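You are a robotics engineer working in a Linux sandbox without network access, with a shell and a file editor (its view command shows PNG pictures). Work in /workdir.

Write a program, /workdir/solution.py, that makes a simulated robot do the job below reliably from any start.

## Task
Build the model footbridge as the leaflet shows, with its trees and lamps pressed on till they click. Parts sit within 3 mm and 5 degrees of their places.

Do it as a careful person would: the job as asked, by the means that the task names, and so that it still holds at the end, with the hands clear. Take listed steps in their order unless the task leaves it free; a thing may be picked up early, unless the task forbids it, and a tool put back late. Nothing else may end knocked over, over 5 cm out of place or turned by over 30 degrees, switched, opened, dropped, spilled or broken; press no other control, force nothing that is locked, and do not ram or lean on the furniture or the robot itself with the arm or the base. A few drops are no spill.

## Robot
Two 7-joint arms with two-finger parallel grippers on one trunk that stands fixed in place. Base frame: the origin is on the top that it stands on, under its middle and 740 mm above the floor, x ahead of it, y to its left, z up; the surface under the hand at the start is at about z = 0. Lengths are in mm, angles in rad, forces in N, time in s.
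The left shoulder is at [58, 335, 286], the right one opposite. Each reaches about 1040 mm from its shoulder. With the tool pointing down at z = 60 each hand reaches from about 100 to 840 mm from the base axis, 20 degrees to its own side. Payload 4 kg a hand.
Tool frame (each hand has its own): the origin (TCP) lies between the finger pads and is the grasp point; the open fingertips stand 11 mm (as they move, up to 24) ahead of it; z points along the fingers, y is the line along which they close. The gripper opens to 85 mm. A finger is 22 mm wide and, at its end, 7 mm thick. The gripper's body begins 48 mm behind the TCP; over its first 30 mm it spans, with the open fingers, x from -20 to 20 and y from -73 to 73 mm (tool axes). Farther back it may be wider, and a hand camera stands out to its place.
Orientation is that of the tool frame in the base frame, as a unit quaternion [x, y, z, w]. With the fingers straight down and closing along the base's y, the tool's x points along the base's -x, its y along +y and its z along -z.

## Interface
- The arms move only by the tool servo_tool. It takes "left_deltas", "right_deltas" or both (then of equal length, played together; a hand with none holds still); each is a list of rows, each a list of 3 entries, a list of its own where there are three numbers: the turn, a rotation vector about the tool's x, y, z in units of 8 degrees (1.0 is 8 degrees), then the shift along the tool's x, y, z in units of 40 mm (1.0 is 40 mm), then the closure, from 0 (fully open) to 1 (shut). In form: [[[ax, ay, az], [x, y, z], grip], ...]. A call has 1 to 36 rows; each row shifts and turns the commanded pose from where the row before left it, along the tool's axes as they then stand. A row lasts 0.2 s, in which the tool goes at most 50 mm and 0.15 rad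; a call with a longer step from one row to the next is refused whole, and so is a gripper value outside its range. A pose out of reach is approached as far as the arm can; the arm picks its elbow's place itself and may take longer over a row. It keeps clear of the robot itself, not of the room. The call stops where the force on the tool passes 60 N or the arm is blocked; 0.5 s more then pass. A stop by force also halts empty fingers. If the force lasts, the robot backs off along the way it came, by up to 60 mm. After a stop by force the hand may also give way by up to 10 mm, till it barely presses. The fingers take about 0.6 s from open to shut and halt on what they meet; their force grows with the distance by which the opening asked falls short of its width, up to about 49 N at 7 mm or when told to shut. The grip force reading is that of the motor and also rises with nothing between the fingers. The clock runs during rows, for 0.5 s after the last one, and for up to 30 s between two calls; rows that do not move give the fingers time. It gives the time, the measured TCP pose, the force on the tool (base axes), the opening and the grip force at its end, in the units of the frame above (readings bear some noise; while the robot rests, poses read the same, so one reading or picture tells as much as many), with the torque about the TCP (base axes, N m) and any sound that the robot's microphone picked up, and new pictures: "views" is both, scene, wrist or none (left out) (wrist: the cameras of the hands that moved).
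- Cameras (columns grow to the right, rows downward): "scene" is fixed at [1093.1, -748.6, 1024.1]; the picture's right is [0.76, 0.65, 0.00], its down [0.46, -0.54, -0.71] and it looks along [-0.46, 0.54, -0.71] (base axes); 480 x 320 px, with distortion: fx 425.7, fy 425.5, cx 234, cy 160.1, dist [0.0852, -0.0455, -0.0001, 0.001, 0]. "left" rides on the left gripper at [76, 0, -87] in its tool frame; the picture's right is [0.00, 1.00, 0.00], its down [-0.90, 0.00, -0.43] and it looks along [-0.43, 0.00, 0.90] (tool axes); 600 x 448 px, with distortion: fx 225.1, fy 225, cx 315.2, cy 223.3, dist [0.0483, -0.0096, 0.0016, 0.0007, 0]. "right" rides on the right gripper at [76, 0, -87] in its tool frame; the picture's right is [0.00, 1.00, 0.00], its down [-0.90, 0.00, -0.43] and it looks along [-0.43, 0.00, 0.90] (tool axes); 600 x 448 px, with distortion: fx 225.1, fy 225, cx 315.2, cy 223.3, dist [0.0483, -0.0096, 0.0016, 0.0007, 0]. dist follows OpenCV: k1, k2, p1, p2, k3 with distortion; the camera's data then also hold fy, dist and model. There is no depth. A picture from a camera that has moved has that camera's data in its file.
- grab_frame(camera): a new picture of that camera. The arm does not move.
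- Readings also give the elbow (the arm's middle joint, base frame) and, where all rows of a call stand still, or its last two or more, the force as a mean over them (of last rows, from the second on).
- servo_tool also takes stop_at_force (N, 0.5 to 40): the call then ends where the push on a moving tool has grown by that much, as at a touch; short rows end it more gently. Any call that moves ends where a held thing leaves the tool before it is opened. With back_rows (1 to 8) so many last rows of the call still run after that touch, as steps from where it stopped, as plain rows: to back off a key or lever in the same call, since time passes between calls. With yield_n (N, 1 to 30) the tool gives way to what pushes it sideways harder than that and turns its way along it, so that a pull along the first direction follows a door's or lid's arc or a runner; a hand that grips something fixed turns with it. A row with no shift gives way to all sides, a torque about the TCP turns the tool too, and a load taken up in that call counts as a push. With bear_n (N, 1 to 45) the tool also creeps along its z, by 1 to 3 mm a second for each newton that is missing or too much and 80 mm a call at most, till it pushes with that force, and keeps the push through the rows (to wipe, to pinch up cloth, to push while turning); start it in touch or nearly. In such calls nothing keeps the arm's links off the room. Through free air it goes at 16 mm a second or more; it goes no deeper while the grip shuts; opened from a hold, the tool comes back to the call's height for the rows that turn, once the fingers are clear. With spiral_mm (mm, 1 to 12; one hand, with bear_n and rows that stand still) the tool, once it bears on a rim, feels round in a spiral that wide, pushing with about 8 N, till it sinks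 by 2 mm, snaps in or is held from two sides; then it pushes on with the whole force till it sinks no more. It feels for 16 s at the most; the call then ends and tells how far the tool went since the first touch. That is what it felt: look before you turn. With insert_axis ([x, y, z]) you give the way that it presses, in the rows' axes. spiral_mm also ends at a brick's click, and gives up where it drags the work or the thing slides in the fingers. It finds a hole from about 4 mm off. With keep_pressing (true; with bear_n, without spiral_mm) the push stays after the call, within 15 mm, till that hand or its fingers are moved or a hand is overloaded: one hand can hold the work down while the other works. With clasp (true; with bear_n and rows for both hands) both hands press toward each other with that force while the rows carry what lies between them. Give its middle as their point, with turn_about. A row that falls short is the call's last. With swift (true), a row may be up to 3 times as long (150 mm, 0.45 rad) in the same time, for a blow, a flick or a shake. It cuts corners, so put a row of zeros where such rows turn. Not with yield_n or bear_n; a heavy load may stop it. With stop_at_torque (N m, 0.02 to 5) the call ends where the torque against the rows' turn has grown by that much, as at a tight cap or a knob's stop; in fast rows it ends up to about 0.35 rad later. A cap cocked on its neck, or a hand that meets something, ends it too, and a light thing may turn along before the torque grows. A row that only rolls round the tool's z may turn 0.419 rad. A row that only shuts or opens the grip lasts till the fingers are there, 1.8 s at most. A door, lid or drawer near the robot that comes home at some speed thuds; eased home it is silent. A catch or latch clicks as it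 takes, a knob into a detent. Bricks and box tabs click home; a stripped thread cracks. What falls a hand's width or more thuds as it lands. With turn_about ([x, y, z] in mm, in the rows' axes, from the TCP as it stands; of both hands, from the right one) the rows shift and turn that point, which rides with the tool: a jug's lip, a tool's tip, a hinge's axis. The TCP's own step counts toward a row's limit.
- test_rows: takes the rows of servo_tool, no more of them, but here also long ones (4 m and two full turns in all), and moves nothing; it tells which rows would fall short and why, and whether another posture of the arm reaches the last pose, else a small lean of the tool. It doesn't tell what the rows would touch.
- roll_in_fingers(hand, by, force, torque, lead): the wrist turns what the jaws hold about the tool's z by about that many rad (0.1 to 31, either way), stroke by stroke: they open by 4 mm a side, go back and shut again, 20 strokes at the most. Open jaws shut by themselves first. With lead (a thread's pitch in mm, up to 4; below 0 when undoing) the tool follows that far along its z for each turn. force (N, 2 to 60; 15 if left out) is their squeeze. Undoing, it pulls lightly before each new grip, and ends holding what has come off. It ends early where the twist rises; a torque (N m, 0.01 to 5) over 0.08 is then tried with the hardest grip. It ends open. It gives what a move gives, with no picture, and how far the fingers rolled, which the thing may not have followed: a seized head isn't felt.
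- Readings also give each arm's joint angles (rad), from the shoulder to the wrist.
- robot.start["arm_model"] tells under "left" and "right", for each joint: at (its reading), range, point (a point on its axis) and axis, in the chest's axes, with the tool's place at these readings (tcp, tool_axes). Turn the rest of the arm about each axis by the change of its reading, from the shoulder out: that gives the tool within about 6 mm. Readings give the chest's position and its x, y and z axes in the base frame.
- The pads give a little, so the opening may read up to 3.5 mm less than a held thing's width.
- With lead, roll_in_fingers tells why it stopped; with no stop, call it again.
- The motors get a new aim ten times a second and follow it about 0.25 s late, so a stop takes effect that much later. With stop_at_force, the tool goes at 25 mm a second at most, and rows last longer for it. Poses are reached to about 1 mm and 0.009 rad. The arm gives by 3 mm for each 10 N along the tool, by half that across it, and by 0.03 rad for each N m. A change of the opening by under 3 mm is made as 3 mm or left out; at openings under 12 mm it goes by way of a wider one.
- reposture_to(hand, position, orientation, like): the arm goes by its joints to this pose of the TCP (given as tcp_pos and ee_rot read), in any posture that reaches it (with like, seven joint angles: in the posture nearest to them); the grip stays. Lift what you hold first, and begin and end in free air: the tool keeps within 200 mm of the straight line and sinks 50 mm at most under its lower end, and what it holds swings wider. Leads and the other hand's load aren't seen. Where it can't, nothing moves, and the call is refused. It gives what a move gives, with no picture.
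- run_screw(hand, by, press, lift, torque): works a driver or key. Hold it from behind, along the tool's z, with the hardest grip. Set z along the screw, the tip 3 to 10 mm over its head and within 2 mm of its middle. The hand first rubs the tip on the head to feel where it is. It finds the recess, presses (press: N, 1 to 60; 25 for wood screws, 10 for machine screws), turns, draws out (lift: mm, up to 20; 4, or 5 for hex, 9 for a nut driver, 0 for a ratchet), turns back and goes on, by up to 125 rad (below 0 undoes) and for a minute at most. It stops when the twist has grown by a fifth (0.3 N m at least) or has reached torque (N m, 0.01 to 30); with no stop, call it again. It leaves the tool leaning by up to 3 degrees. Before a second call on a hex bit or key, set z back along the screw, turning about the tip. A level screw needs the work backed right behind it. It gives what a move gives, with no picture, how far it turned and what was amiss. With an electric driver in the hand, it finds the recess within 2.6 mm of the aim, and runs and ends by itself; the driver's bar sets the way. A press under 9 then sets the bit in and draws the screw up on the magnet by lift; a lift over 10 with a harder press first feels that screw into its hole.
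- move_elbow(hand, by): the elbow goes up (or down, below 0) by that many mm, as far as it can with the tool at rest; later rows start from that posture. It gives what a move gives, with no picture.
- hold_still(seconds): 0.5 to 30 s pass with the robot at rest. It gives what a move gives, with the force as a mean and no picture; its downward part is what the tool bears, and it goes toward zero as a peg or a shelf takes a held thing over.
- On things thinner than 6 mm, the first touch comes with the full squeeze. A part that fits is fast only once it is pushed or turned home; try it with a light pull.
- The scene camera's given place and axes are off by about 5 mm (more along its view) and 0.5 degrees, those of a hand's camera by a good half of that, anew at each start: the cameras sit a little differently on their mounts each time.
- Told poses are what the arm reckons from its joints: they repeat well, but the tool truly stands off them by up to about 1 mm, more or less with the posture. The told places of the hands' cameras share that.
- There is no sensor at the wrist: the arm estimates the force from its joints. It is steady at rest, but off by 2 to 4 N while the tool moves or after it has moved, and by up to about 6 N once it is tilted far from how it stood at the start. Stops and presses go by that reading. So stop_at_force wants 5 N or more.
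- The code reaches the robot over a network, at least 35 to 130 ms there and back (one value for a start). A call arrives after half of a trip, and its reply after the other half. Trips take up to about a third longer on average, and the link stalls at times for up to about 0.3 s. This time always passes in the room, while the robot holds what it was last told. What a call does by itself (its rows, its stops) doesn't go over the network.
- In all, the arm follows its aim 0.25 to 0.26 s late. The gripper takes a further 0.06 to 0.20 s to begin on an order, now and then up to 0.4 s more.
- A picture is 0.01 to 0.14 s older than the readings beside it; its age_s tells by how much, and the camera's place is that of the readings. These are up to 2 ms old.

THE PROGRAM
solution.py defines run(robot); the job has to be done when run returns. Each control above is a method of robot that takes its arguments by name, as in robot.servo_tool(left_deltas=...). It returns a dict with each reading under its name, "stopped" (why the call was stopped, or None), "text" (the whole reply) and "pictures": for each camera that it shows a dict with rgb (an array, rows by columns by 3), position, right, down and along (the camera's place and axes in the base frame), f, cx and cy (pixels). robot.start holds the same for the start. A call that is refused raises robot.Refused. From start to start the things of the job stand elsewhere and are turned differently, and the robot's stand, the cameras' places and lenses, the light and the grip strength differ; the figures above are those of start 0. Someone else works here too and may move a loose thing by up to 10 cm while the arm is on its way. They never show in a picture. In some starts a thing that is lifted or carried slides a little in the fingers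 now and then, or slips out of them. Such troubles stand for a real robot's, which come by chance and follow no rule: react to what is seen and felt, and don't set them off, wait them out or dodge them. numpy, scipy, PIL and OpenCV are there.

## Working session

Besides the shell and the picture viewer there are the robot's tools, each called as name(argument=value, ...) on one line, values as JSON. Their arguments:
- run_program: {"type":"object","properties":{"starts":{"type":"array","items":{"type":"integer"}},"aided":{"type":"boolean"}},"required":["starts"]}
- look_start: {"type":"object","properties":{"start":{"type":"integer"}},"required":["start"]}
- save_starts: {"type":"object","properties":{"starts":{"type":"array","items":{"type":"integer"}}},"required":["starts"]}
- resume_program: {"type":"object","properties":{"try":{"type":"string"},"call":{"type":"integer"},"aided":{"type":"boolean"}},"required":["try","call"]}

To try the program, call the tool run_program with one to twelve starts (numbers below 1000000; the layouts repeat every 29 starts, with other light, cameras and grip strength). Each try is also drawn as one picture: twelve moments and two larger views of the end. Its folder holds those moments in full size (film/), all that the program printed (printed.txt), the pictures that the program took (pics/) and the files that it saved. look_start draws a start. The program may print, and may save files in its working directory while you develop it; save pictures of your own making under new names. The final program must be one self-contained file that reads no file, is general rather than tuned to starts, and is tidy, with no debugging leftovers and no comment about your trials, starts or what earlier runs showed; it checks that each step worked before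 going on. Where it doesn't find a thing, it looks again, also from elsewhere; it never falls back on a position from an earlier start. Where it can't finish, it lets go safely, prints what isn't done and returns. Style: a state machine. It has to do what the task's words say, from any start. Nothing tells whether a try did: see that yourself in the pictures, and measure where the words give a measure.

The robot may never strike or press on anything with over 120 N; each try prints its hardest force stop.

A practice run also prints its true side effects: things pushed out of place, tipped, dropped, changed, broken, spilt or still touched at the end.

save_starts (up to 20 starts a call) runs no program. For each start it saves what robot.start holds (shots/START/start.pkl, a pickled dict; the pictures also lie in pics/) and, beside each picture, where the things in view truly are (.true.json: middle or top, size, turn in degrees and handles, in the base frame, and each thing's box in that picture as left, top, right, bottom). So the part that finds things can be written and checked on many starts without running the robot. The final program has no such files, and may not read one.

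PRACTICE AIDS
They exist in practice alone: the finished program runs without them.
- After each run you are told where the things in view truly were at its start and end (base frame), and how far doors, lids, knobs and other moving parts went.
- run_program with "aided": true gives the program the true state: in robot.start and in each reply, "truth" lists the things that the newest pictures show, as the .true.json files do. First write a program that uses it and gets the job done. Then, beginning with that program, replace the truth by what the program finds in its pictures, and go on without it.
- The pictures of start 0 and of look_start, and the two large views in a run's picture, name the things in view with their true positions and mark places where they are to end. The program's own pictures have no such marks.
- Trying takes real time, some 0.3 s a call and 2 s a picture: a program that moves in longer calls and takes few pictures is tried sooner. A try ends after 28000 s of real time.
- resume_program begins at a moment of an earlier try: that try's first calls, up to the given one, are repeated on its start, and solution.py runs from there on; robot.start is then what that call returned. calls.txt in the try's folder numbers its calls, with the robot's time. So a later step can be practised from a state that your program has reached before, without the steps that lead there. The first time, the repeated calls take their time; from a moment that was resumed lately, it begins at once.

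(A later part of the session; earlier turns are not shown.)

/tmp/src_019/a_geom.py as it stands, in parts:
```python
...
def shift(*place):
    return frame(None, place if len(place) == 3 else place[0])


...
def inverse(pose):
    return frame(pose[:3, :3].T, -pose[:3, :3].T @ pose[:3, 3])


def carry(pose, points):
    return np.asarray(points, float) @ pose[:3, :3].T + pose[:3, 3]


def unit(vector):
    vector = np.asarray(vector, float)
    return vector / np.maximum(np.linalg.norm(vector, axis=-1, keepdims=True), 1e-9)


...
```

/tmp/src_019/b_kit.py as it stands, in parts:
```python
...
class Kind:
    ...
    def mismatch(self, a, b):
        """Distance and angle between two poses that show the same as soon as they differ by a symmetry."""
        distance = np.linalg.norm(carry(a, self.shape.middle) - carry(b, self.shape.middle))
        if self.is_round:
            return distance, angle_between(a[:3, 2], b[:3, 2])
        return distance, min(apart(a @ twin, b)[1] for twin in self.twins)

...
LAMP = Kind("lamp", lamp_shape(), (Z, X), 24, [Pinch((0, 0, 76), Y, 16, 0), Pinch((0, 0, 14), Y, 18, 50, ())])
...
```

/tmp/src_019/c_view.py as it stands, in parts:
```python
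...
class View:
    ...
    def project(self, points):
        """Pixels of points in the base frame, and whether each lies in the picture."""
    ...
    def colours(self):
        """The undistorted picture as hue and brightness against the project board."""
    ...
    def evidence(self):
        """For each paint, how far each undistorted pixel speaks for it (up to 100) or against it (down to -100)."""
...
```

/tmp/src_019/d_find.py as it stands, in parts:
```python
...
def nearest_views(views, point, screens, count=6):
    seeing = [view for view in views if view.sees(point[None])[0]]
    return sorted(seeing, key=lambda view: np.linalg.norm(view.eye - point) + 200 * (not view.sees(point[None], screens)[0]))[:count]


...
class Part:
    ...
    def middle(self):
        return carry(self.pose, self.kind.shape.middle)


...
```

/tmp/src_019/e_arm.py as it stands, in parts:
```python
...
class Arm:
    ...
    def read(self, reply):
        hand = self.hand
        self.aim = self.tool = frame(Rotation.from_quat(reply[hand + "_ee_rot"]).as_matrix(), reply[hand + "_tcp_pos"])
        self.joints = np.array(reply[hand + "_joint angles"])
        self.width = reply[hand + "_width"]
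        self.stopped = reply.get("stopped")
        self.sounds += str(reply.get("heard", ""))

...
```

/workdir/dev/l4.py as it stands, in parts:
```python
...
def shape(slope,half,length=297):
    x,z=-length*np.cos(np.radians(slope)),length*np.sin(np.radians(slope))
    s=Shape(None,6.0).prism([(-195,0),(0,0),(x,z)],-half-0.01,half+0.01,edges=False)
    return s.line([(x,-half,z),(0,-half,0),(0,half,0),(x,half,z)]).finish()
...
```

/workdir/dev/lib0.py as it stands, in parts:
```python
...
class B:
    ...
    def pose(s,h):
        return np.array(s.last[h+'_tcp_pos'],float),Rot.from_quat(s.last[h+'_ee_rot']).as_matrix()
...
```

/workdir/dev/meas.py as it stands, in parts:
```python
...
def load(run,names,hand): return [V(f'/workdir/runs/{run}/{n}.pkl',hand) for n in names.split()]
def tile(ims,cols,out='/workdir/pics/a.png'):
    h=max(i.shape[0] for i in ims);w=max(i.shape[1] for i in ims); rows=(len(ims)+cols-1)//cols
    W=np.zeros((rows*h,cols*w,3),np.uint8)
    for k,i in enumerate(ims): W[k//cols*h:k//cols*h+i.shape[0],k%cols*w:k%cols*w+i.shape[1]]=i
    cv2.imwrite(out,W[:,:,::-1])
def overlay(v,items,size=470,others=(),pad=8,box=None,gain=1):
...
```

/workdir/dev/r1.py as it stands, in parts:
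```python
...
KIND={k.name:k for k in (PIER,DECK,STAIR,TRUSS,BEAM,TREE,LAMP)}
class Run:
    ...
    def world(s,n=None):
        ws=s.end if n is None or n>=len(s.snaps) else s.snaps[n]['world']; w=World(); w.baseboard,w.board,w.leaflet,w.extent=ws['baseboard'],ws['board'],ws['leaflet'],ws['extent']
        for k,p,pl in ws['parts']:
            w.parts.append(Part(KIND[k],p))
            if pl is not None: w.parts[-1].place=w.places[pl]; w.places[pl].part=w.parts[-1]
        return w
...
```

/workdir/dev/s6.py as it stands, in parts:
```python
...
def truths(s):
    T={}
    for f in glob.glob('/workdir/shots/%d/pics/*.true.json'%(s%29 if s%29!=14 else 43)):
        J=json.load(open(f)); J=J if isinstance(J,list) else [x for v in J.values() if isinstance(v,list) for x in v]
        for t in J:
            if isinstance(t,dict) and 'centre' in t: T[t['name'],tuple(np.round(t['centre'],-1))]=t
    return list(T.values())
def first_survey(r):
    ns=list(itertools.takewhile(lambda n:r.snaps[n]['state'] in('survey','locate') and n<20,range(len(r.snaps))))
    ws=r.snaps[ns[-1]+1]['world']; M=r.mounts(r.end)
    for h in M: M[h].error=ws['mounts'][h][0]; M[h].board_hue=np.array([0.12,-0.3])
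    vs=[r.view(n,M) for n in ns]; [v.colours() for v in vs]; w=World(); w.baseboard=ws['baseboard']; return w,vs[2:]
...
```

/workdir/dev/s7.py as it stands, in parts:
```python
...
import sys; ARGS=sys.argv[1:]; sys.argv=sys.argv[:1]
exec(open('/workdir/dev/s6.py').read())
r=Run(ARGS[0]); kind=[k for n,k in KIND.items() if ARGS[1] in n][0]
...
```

```bash
cd /workdir; for s in 2 7 12; do echo == $s; grep -A7 "DRAG" runs/020_start$s/log.txt | grep -v "FORGET\|SETBACK\|SEARCH\|^--" | sed 's/\[ */[/g; s/ *\]/]/g; s/  */ /g' | cut -c1-210 | head -16; grep "FORGET deck" runs/020_start$s/log.txt | tr -s ' ' | tr '\n' ';'; echo; done; grep -v "^ \|Warning\|cost" /tmp/l6.out | tail -15; grep "NO PLAN" -B3 /tmp/l6.out | cut -c1-150
```

```text
== 2
 DRAG ('right', '[559.5 -140.2 51.2] e[180. 0. 0.]', array([25., 0., 0.]))
 t263.4 r tcp[560.1 -140.3 70.8] w0.0 g41 F[-0. 2. 2.] 
 t266.6 r tcp[560. -140.5 50.6] w0.0 g41 F[-1. 2. 3.] stopped in row 13 (right hand): touch 
 t268.9 r tcp[584.4 -139.5 50.6] w0.0 g41 F[-4. 3. 11.] 
 t270.2 r tcp[584.6 -140.4 87.] w0.0 g40 F[-0. 2. 0.] 
 t272.0 r tcp[584.6 -140.4 86.8] w85.1 g0 F[-0. 2. 0.] 
 DRAG ('right', '[559.8 -140.2 51.2] e[180. 0. 0.]', array([25., 0., 0.]))
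 t353.8 r tcp[559.4 -140.9 70.5] w0.0 g41 F[-2. 1. 1.] 
 t357.0 r tcp[559.9 -140.8 50.4] w0.0 g41 F[-0. 1. 2.] stopped in row 13 (right hand): touch 
 t359.3 r tcp[585.2 -140.1 50.5] w0.0 g41 F[-2. 3. 10.] 
 t360.6 r tcp[584.9 -140.7 88.1] w0.0 g41 F[-1. 2. 1.] 
 t362.4 r tcp[584.9 -140.7 87.8] w84.9 g0 F[-1. 2. 1.] 
 DRAG ('right', '[559.8 -140.3 51.2] e[180. 0. 0.]', array([25., 0., 0.]))
 t449.1 r tcp[559.6 -141.1 70.9] w0.0 g41 F[-1. 2. 1.] 
 t452.2 r tcp[559.9 -140.6 50.6] w0.0 g41 F[-1. 1. 3.] stopped in row 13 (right hand): touch 
 t454.6 r tcp[585.8 -140.7 50.4] w0.0 g41 F[-4. 2. 8.] 
 FORGET deck [ 560. -140. 50.]; FORGET deck [ 560. -140. 19.]; FORGET deck [ 560. -140. 19.]; FORGET deck [ 560. -140. 19.]; FORGET deck [ 560. -140. 19.]; FORGET deck [ 560. -140. 19.]; FORGET deck [ 560. -140. 19.]; FORGET deck [ 560. -140. 19.]; FORGET deck [ 560. -140. 19.]; FORGET deck [ 560. -140. 19.]; FORGET deck [ 560. -140. 19.]; FORGET deck [ 560. -140. 19.];
== 7
 DRAG ('right', '[558.8 -70.5 51.2] e[180. 0. 0.]', array([25., 0., 0.]))
 t306.4 r tcp[561.5 -72.4 70.6] w0.0 g35 F[0. -1. -1.] 
 t309.5 r tcp[561.5 -71.9 51.] w0.0 g35 F[0. -0. 2.] stopped in row 12 (right hand): touch 
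 t311.9 r tcp[584.9 -70.4 50.8] w0.0 g34 F[-5. -1. 9.] 
 t313.3 r tcp[586.7 -72. 86.9] w0.0 g35 F[-0. -1. -0.] 
 t315.2 r tcp[586.7 -72. 86.8] w84.8 g0 F[-0. -1. -0.] 
 DRAG ('right', '[558.6 -70.4 51.2] e[180. 0. 0.]', array([25., 0., 0.]))
 t400.9 r tcp[557.9 -69.6 72.3] w0.0 g35 F[-0. 0. -0.] 
 t404.2 r tcp[557.4 -69.4 50.8] w0.0 g35 F[0. -1. 1.] stopped in row 13 (right hand): touch 
 t406.6 r tcp[583.5 -68.9 50.7] w0.0 g34 F[-3. -2. 9.] 
 t408.0 r tcp[582.7 -69.5 86.9] w0.0 g36 F[-1. 2. -0.] 
 t409.9 r tcp[582.6 -69.6 86.6] w84.8 g0 F[-1. 2. -0.] 
 DRAG ('right', '[559.1 -70.6 51.2] e[180. 0. 0.]', array([25., 0., 0.]))
 t497.0 r tcp[560.7 -71.6 71.3] w0.0 g35 F[-2. -2. 2.] 
 t500.4 r tcp[560.4 -71.6 50.8] w0.0 g35 F[-1. -1. 2.] stopped in row 14 (right hand): touch 
 t502.9 r tcp[585.8 -70.4 50.8] w0.0 g34 F[-5. 2. 8.] 
 FORGET deck [559. -70. 48.]; FORGET deck [559. -70. 20.]; FORGET deck [559. -70. 20.]; FORGET deck [559. -70. 20.]; FORGET deck [559. -70. 20.]; FORGET deck [559. -71. 20.]; FORGET deck [559. -70. 20.]; FORGET deck [559. -70. 19.]; FORGET deck [559. -70. 20.]; FORGET deck [559. -71. 17.]; FORGET deck [559. -70. 19.]; FORGET deck [559. -70. 19.]; FORGET deck [559. -71. 20.]; FORGET deck [559. -70. 20.];
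== 12
 DRAG ('right', '[561.3 -69.3 51.2] e[180. 0. 0.]', array([25., 0., 0.]))
 t268.6 r tcp[560.1 -68. 70.7] w0.0 g37 F[1. -2. -2.] 
 t271.7 r tcp[560.4 -68.3 50.9] w0.0 g36 F[2. -3. 1.] stopped in row 12 (right hand): touch 
 t274.1 r tcp[586.4 -66.6 50.7] w0.0 g37 F[-1. -1. 10.] 
 t275.5 r tcp[585.6 -68.7 85.4] w0.0 g38 F[1. -1. -2.] 
 t277.4 r tcp[585.6 -68.7 85.1] w84.8 g0 F[1. -2. -2.] 
 DRAG ('right', '[561.3 -69.2 51.2] e[180. 0. 0.]', array([25., 0., 0.]))
 t365.9 r tcp[560.8 -68.8 72.1] w0.0 g36 F[-0. -1. -1.] 
 t369.4 r tcp[560.8 -68.4 50.9] w0.0 g37 F[3. -1. -2.] stopped in row 14 (right hand): touch 
 t371.8 r tcp[585. -66.5 51.] w0.0 g37 F[-4. -0. 7.] 
 t373.2 r tcp[585.9 -68.5 85.7] w0.0 g36 F[-0. -1. -2.] 
 t375.0 r tcp[585.9 -68.5 85.5] w84.8 g0 F[-0. -1. -2.] 
 DRAG ('right', '[561.3 -69.3 51.2] e[180. 0. 0.]', array([25., 0., 0.]))
 t463.6 r tcp[562.4 -70.6 71.3] w0.0 g37 F[2. -2. -1.] 
 t467.0 r tcp[563. -70.7 50.9] w0.0 g37 F[2. -1. -0.] stopped in row 14 (right hand): touch 
 t469.4 r tcp[587. -67.9 50.7] w0.0 g37 F[-4. -2. 9.] 
 FORGET deck [562. -70. 49.]; FORGET deck [561. -69. 20.]; FORGET deck [561. -69. 20.]; FORGET deck [561. -69. 20.]; FORGET deck [562. -69. 20.]; FORGET deck [561. -69. 20.]; FORGET deck [562. -69. 20.]; FORGET deck [562. -69. 20.]; FORGET deck [562. -69. 20.]; FORGET deck [562. -69. 20.]; FORGET deck [562. -69. 20.]; FORGET deck [562. -69. 20.]; FORGET deck [562. -69. 20.]; FORGET deck [562. -69. 20.];
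stair [  0. 229.  29.] axis [-0.34  0.01  0.94]
013_start12 parts 14 min support 0.61 44s
013_start13 parts 14 min support 0.58 44s
013_start15 parts 14 min support 0.56 41s
013_start16 parts 14 min support 0.59 45s
017_start17 parts 13 min support 0.55 145s
016_start48 parts 14 min support 0.59 44s
013_start49 parts 14 min support 0.59 49s
012_start22 parts 14 min support 0.55 54s
016_start52 parts 14 min support 0.45 146s
012_start24 parts 14 min support 0.51 83s
deck [ 613. -118.   13.] axis [-0.03  0.   -1.  ]
012_start26 parts 14 min support 0.59 35s
013_start27 parts 14 min support 0.56 54s
016_start57 parts 14 min support 0.56 34s
   transfers 16
018_start40 parts 14 min support 0.56 62s
   1 stair [115.  79.  32.] right [156.83 145.23  12.03] e[  0.     0.   165.16] cost 27 width 34 open 52/42 lean 3/15 tcp [17.  0. 36.] 17s
   NO PLAN stair
--
   1 tree [447. 136.  27.] left [446.5   97.4   12.04] e[ 0.    0.   29.85] cost 75 width 30 open 48/38 lean 30/60 tcp [15. -0. 64.] 3s
   1 tree [345.  99.  18.] right [ 558.9  -286.52   27.23] e[-120.15  -90.      0.  ] cost 51 width 30 open 48/38 lean 9/0 tcp [13. -0. 55.] 5s
   1 tree [ 581. -248.   27.] right [ 581.5  -262.61   12.03] e[  0.     0.   -90.15] cost 83 width 30 open 48/38 lean 30/60 tcp [15. -0. 64.] 2s
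   NO PLAN lamp
--
   1 tree [578. -78.  27.] right [ 577.95 -137.66   12.  ] e[ 0.    0.   90.07] cost 82 width 30 open 48/38 lean 45/45 tcp [13. -0. 68.] 1s
   transfers 19
012_start24 parts 14 min support 0.51 83s
   NO PLAN deck
```

```bash
cd /workdir; python - <<'E'
import sys; sys.argv=['x']
exec(open('/workdir/dev/r1.py').read())
for n in ('017_start17','016_start52','012_start24'):
    D=pickle.load(open('/tmp/world_%s.pkl'%n,'rb')); r=Run(n); w=r.world(21); print(n)
    for k,p in D[4]:
        m=carry(p,KIND[k].shape.middle); o=min(w.parts,key=lambda q:np.linalg.norm(q.middle-m)+1e3*(q.kind.name!=k)); d,a=o.kind.mismatch(p,o.pose)
        if d>3 or a>5: print('   ',k,m.round(),p[:3,2].round(2),'was',o.middle.round(),o.pose[:3,2].round(2))
    print('   lamps then',[q.middle.round() for q in w.parts if q.kind is LAMP],'now',[carry(p,LAMP.shape.middle).round() for k,p in D[4] if k=='lamp'])
E
python dev/s7.py 017_start17 lamp 2>&1 | cut -c1-170 | awk '{k=$0; sub(/.*->/,"",k); print k}' | head -60
```

```text
017_start17
   lamps then [array([628.,  10.,  54.])] now [array([628.,  10.,  54.])]
016_start52
    cross beam [ 666. -287.   17.] [ 0.04  0.04 -1.  ] was [ 666. -287.   17.] [-0. -0.  1.]
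   lamps then [array([625., 105.,  54.]), array([625., 160.,  54.])] now [array([625., 105.,  54.]), array([625., 160.,  54.])]
012_start24
    deck [ 613. -118.   13.] [-0.03  0.   -1.  ] was [ 611. -120.   17.] [-0.05 -0.   -1.  ]
    cross beam [ 674. -181.   17.] [-0. -0.  1.] was [ 674. -181.   17.] [-0.12 -0.05  0.99]
   lamps then [array([624.,  54.,  54.]), array([624., 109.,  54.])] now [array([624.,  54.,  54.]), array([624., 109.,  54.])]
 [628.  10.  54.] [-0. -0.  1.] s0.68 c0.10 m3.9 True overlaps [] 17
 [628.  10.  54.] [ 0. -0.  1.] s0.67 c0.10 m3.9 True overlaps [] 17
found [628.47  10.03  12.  ] e[ 0.   -0.   17.11]
 [629.  65.  54.] [ 0. -0.  1.] s0.68 c0.00 m0.8 False overlaps [] 18
 [ 101. -509.   54.] [ 0. -0.  1.] s0.10 c0.59 m0.0 False overlaps [] 18
 [  82. -519.   42.] [ 0. -0.  1.] s0.11 c0.34 m0.0 False overlaps [] 18
 [  95. -533.   21.] [ 0.53  0.85 -0.  ] s0.06 c0.42 m0.0 False overlaps [] 18
 [  72. -503.   21.] [-1.    0.08  0.  ] s0.16 c0.21 m0.0 False overlaps [] 18
 [ 102. -510.   56.] [-0.09 -0.12  0.99] s0.12 c0.53 m0.0 False overlaps [] 18
 [  84. -483.   25.] [-0.42  0.86  0.28] s0.09 c0.33 m0.0 False overlaps [] 18
 [  95. -511.   52.] [-0.17 -0.07  0.98] s0.00 c0.47 m0.0 False overlaps [] 18
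 [644.  69.  75.] [-0.59 -0.1   0.8 ] s0.12 c-0.74 m0.0 False overlaps [] 18
 [629.  65.  54.] [ 0. -0.  1.] s0.67 c-0.00 m0.0 False overlaps [] 18
 [629.  65.  54.] [ 0. -0.  1.] s0.68 c0.01 m1.9 False overlaps [] 18
 [629.  70.  55.] [-0.01 -0.13  0.99] s0.33 c-0.34 m0.0 False overlaps [(15, np.float64(1.7))] 18
 [629.  65.  54.] [ 0. -0.  1.] s0.68 c0.01 m2.0 False overlaps [] 18
 [629.  65.  54.] [ 0. -0.  1.] s0.67 c-0.02 m0.0 False overlaps [] 18
 [629.  65.  54.] [ 0. -0.  1.] s0.67 c-0.02 m0.0 False overlaps [] 18
 [629.  65.  54.] [ 0. -0.  1.] s0.68 c-0.01 m0.0 False overlaps [] 18
 [  86. -517.   42.] [ 0. -0.  1.] s0.10 c0.16 m0.0 False overlaps [] 18
 [  81. -519.   42.] [0. 0. 1.] s0.12 c0.67 m0.0 False overlaps [] 18
 [629.  65.  54.] [ 0. -0.  1.] s0.68 c0.01 m1.4 False overlaps [] 18
 [ 101. -509.   54.] [ 0. -0.  1.] s0.10 c0.64 m0.0 False overlaps [] 18
 [ 173. -737.    9.] [ 0.65  0.76 -0.  ] s0.25 c-0.09 m0.0 False overlaps [] 18
 [ 165. -748.    9.] [0.69 0.72 0.  ] s0.21 c0.08 m0.0 False overlaps [] 18
 [  92. -531.   21.] [ 0.6  0.8 -0. ] s0.06 c0.40 m0.0 False overlaps [] 18
 [  72. -502.   21.] [-0.99  0.12  0.  ] s0.16 c0.23 m0.0 False overlaps [] 18
 [ 112. -507.   60.] [ 0.02 -0.14  0.99] s0.12 c0.60 m0.0 False overlaps [] 18
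 [ 109. -523.   52.] [-0.17 -0.56  0.81] s0.08 c0.36 m0.0 False overlaps [] 18
 [ 145. -489.   41.] [0.77 0.36 0.53] s0.18 c0.05 m0.0 False overlaps [] 18
 [ 100. -521.   49.] [-0.28 -0.47  0.84] s0.11 c0.42 m0.0 False overlaps [] 18
 [ 170. -739.   14.] [ 0.62  0.75 -0.21] s0.24 c-0.17 m0.0 False overlaps [(17, np.float64(1.6))] 18
 [ 172. -737.   22.] [ 0.59  0.7  -0.41] s0.24 c-0.27 m0.0 False overlaps [] 18
 [ 130. -495.   35.] [-0.81 -0.4  -0.44] s0.18 c0.12 m0.0 False overlaps [] 18
 [ 179. -734.   34.] [ 0.45  0.33 -0.83] s0.17 c0.18 m0.0 False overlaps [(17, np.float64(1.7))] 18
 [629.  65.  54.] [ 0. -0.  1.] s0.68 c0.03 m2.7 False overlaps [] 18
 [629.  65.  54.] [ 0. -0.  1.] s0.68 c-0.02 m0.0 False overlaps [] 18
 [629.  65.  54.] [ 0. -0.  1.] s0.67 c-0.01 m0.0 False overlaps [] 18
 [629.  65.  54.] [ 0. -0.  1.] s0.68 c-0.01 m0.0 False overlaps [] 18
 [628.  65.  54.] [0.28 0.3  0.91] s0.24 c-0.60 m0.0 False overlaps [] 18
 [629.  65.  54.] [ 0. -0.  1.] s0.68 c0.02 m2.1 False overlaps [] 18
 [629.  65.  54.] [ 0. -0.  1.] s0.68 c-0.02 m0.0 False overlaps [] 18
 [629.  65.  54.] [ 0. -0.  1.] s0.68 c-0.02 m0.0 False overlaps [] 18
 [ 195. -770.   21.] [-0.23  0.97  0.  ] s0.15 c0.01 m0.0 False overlaps [] 18
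 [ 178. -735.   21.] [ 0.57  0.82 -0.  ] s0.24 c-0.13 m0.0 False overlaps [] 18
 [ 171. -739.   16.] [ 0.61  0.76 -0.24] s0.24 c-0.07 m0.0 False overlaps [] 18
 [ 222. -748.   32.] [-0.41  0.87  0.27] s0.11 c0.46 m0.0 False overlaps [] 18
 [ 228. -743.   38.] [-0.59  0.78  0.21] s0.14 c-0.25 m0.0 False overlaps [] 18
 [ 197. -761.   21.] [-0.13  0.89 -0.43] s0.15 c-0.23 m0.0 False overlaps [(17, np.float64(1.7))] 18
 [ 190. -771.   21.] [-0.12  0.99 -0.  ] s0.17 c0.00 m0.0 False overlaps [] 18
 [ 193. -771.   21.] [-0.19  0.98  0.  ] s0.16 c0.02 m0.0 False overlaps [] 18
 [ 195. -777.   25.] [ 0.26  0.94 -0.2 ] s0.10 c-0.36 m0.0 False overlaps [] 18
 [ 196. -767.   22.] [-0.26  0.94 -0.22] s0.12 c-0.00 m0.0 False overlaps [] 18
 [ 196. -769.   24.] [-0.22  0.97 -0.05] s0.16 c0.06 m0.0 False overlaps [] 18
 [ 194. -771.   21.] [-0.2   0.98 -0.  ] s0.16 c0.02 m0.0 False overlaps [] 18
 [ 192. -771.   21.] [-0.16  0.99 -0.  ] s0.16 c0.03 m0.0 False overlaps [] 18
 [ 202. -763.   21.] [-0.39  0.92 -0.  ] s0.09 c0.20 m0.0 False overlaps [] 18
 [ 100. -544.   21.] [ 0.02 -1.    0.  ] s0.09 c-0.05 m0.0 False overlaps [] 18
 [ 192. -739.   39.] [-0.05  0.69 -0.73] s0.26 c-0.09 m0.0 False overlaps [] 18
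 [ 210. -754.   35.] [-0.36  0.93  0.1 ] s0.11 c-0.20 m0.0 False overlaps [] 18
```

```bash
cd /workdir; python - <<'E'
import sys; sys.argv=['x']
exec(open('/workdir/dev/s6.py').read().replace('if A2:','if 0:'))
print([ (t['centre'],t['yaw'],t['tilt']) for t in truths(24) if 'deck' in t['name']][:1])
r=Run('017_start17'); w,vs=first_survey(r); L=shift(629,65,12)
ims=[]
for v in nearest_views(vs,carry(L,(0,0,42)),[])[:4]:
    c=v.project(carry(L,[(0,0,42)]))[0][0]; ims.append(overlay(v,[(LAMP.shape,L@shift(500,0,0))],300,box=(*c,50)))
    col=v.colours(); 
    for z,rad in ((8,9),(40,2.6),(81,5)):
        p=carry(L,(0,0,z))+rad*unit((v.eye-L[:3,3])*[1,1,0]); loc=carry(inverse(v.camera),p); u=(loc[:2]/loc[2]*v.focal+v.centre).round().astype(int)
        if 0<u[0]<600 and 0<u[1]<448: print(v.name,z,col[u[1],u[0]].round(2),v.evidence['black'][u[1],u[0]])
r=Run('012_start24'); w,vs=first_survey(r)
for v in nearest_views(vs,np.array([611,-120,20.]),[])[:4]:
    c=v.project(np.array([[611,-120,20.]]))[0][0]; ims.append(overlay(v,[(LAMP.shape,L@shift(500,0,0))],300,box=(*c,130)))
tile(ims,4)
E
python dev/s7.py 012_start24 deck 2>&1 | cut -c1-150 | head -24; 
```

```text
[([610.0, -120.0, 20.0], 90.0, 0)]
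19 survey 8 [ 0.   -0.01 -1.55] -8
19 survey 40 [-0.02  0.01 -1.37] -1
19 survey 81 [-0.13  0.3  -1.1 ] 97
14 survey 8 [ 0.01 -0.03 -1.35] -30
14 survey 40 [ 0.   -0.01 -1.35] -25
14 survey 81 [-0.14  0.3  -0.92] 86
15 survey 8 [-0.02  0.02 -1.34] -1
15 survey 40 [ 0.03 -0.03 -1.21] -51
15 survey 81 [-0.15  0.3  -0.74] 36
12 survey 8 [-0.01  0.03 -1.59] 34
12 survey 40 [ 0.04 -0.14 -1.01] -38
12 survey 81 [-0.14  0.28 -0.72] 13
 guess [ 609. -119.   19.] [0. 0. 1.] -> [ 610. -120.   19.] [ 0. -0.  1.] s0.46 c0.92 m38.2 True overlaps [] 18
 guess [ 616. -116.    8.] [0. 0. 1.] -> [ 617. -117.    8.] [-0. -0.  1.] s0.30 c0.90 m14.9 False overlaps [(15, np.float64(6.0))] 18
 guess [ 610. -121.   20.] [ 0. -0. -1.] -> [ 611. -120.   19.] [-0. -0. -1.] s0.51 c0.94 m33.2 True overlaps [] 18
 guess [ 610. -122.   20.] [ 0. -0. -1.] -> [ 611. -120.   19.] [-0. -0. -1.] s0.51 c0.94 m33.2 True overlaps [] 18
 guess [ 611. -121.   17.] [-0.13 -0.02  0.99] -> [ 610. -120.   19.] [0. 0. 1.] s0.52 c0.92 m46.2 True overlaps [] 18
 guess [ 610. -118.   23.] [ 0.02 -0.02  1.  ] -> [ 610. -120.   19.] [0. 0. 1.] s0.52 c0.92 m46.3 True overlaps [] 18
 guess [ 607. -129.   20.] [ 0.04 -0.03  1.  ] -> [ 608. -127.   19.] [-0.  0.  1.] s0.25 c0.78 m7.2 False overlaps [] 18
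 guess [ 610. -118.   19.] [0. 0. 1.] -> [ 610. -120.   19.] [-0. -0.  1.] s0.46 c0.92 m37.6 True overlaps [] 18
 guess [ 609. -122.   20.] [-0.06  0.06  1.  ] -> [ 610. -120.   18.] [0.   0.01 1.  ] s0.49 c0.92 m43.2 True overlaps [(15, np.float64(3.9))] 18
 guess [ 610. -120.   19.] [0. 0. 1.] -> [ 610. -120.   19.] [0. 0. 1.] s0.52 c0.92 m46.3 True overlaps [] 18
 guess [ 607. -119.   24.] [0.03 0.02 1.  ] -> [ 609. -120.   19.] [-0. -0.  1.] s0.43 c0.93 m34.0 True overlaps [] 18
 guess [ 612. -125.   19.] [ 0.02 -0.05  1.  ] -> [ 613. -125.   17.] [ 0.04 -0.04  1.  ] s0.24 c0.85 m6.0 False overlaps [(15, np.float64(5.9))] 18
 guess [ 613. -121.   19.] [0. 0. 1.] -> [ 611. -120.   19.] [0. 0. 1.] s0.48 c0.92 m40.4 True overlaps [] 18
 guess [ 615. -123.    8.] [0. 0. 1.] -> [ 616. -123.    8.] [ 0. -0.  1.] s0.26 c0.89 m9.4 False overlaps [(15, np.float64(6.0))] 18
 guess [ 609. -120.   20.] [0. 0. 1.] -> [ 609. -120.   19.] [ 0. -0.  1.] s0.46 c0.92 m38.1 True overlaps [] 18
 guess [ 602. -124.   29.] [1.   0.06 0.  ] -> [ 602. -123.   29.] [ 1.    0.05 -0.  ] s0.16 c0.89 m0.0 False overlaps [(15, np.float64(6.0))] 18
 guess [ 594. -127.   41.] [1.   0.05 0.  ] -> [ 594. -126.   41.] [1.   0.05 0.  ] s0.19 c0.80 m0.0 False overlaps [] 18
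 guess [ 588. -117.   41.] [-1.   -0.01  0.  ] -> [ 589. -119.   41.] [-1.   -0.01  0.  ] s0.28 c0.78 m9.8 False overlaps [] 18
 guess [ 614. -123.    8.] [ 0. -0. -1.] -> [ 613. -122.   13.] [-0.03 -0.   -1.  ] s0.57 c0.91 m39.2 True overlaps [(15, np.float64(6.0))] 18
 guess [ 610. -121.   20.] [ 0. -0. -1.] -> [ 611. -120.   19.] [-0. -0. -1.] s0.51 c0.94 m33.2 True overlaps [] 18
 guess [ 610. -123.   20.] [-0.16  0.    0.99] -> [ 610. -120.   19.] [0. 0. 1.] s0.51 c0.92 m45.8 True overlaps [] 18
 guess [ 607. -117.   25.] [-0.61 -0.01  0.79] -> [ 608. -119.   22.] [-0.67 -0.02  0.74] s0.34 c0.87 m19.4 False overlaps [(15, np.float64(6.0)), (17
 guess [ 606. -117.   27.] [-0.68  0.01  0.73] -> [ 607. -117.   25.] [-0.72  0.02  0.69] s0.32 c0.87 m16.4 False overlaps [(15, np.float64(5.5)), (17
 guess [ 605. -103.   28.] [-0.75 -0.01  0.66] -> [ 606. -103.   28.] [-0.75 -0.01  0.66] s0.31 c0.80 m13.9 False overlaps [(15, np.float64(6.0))] 18
```

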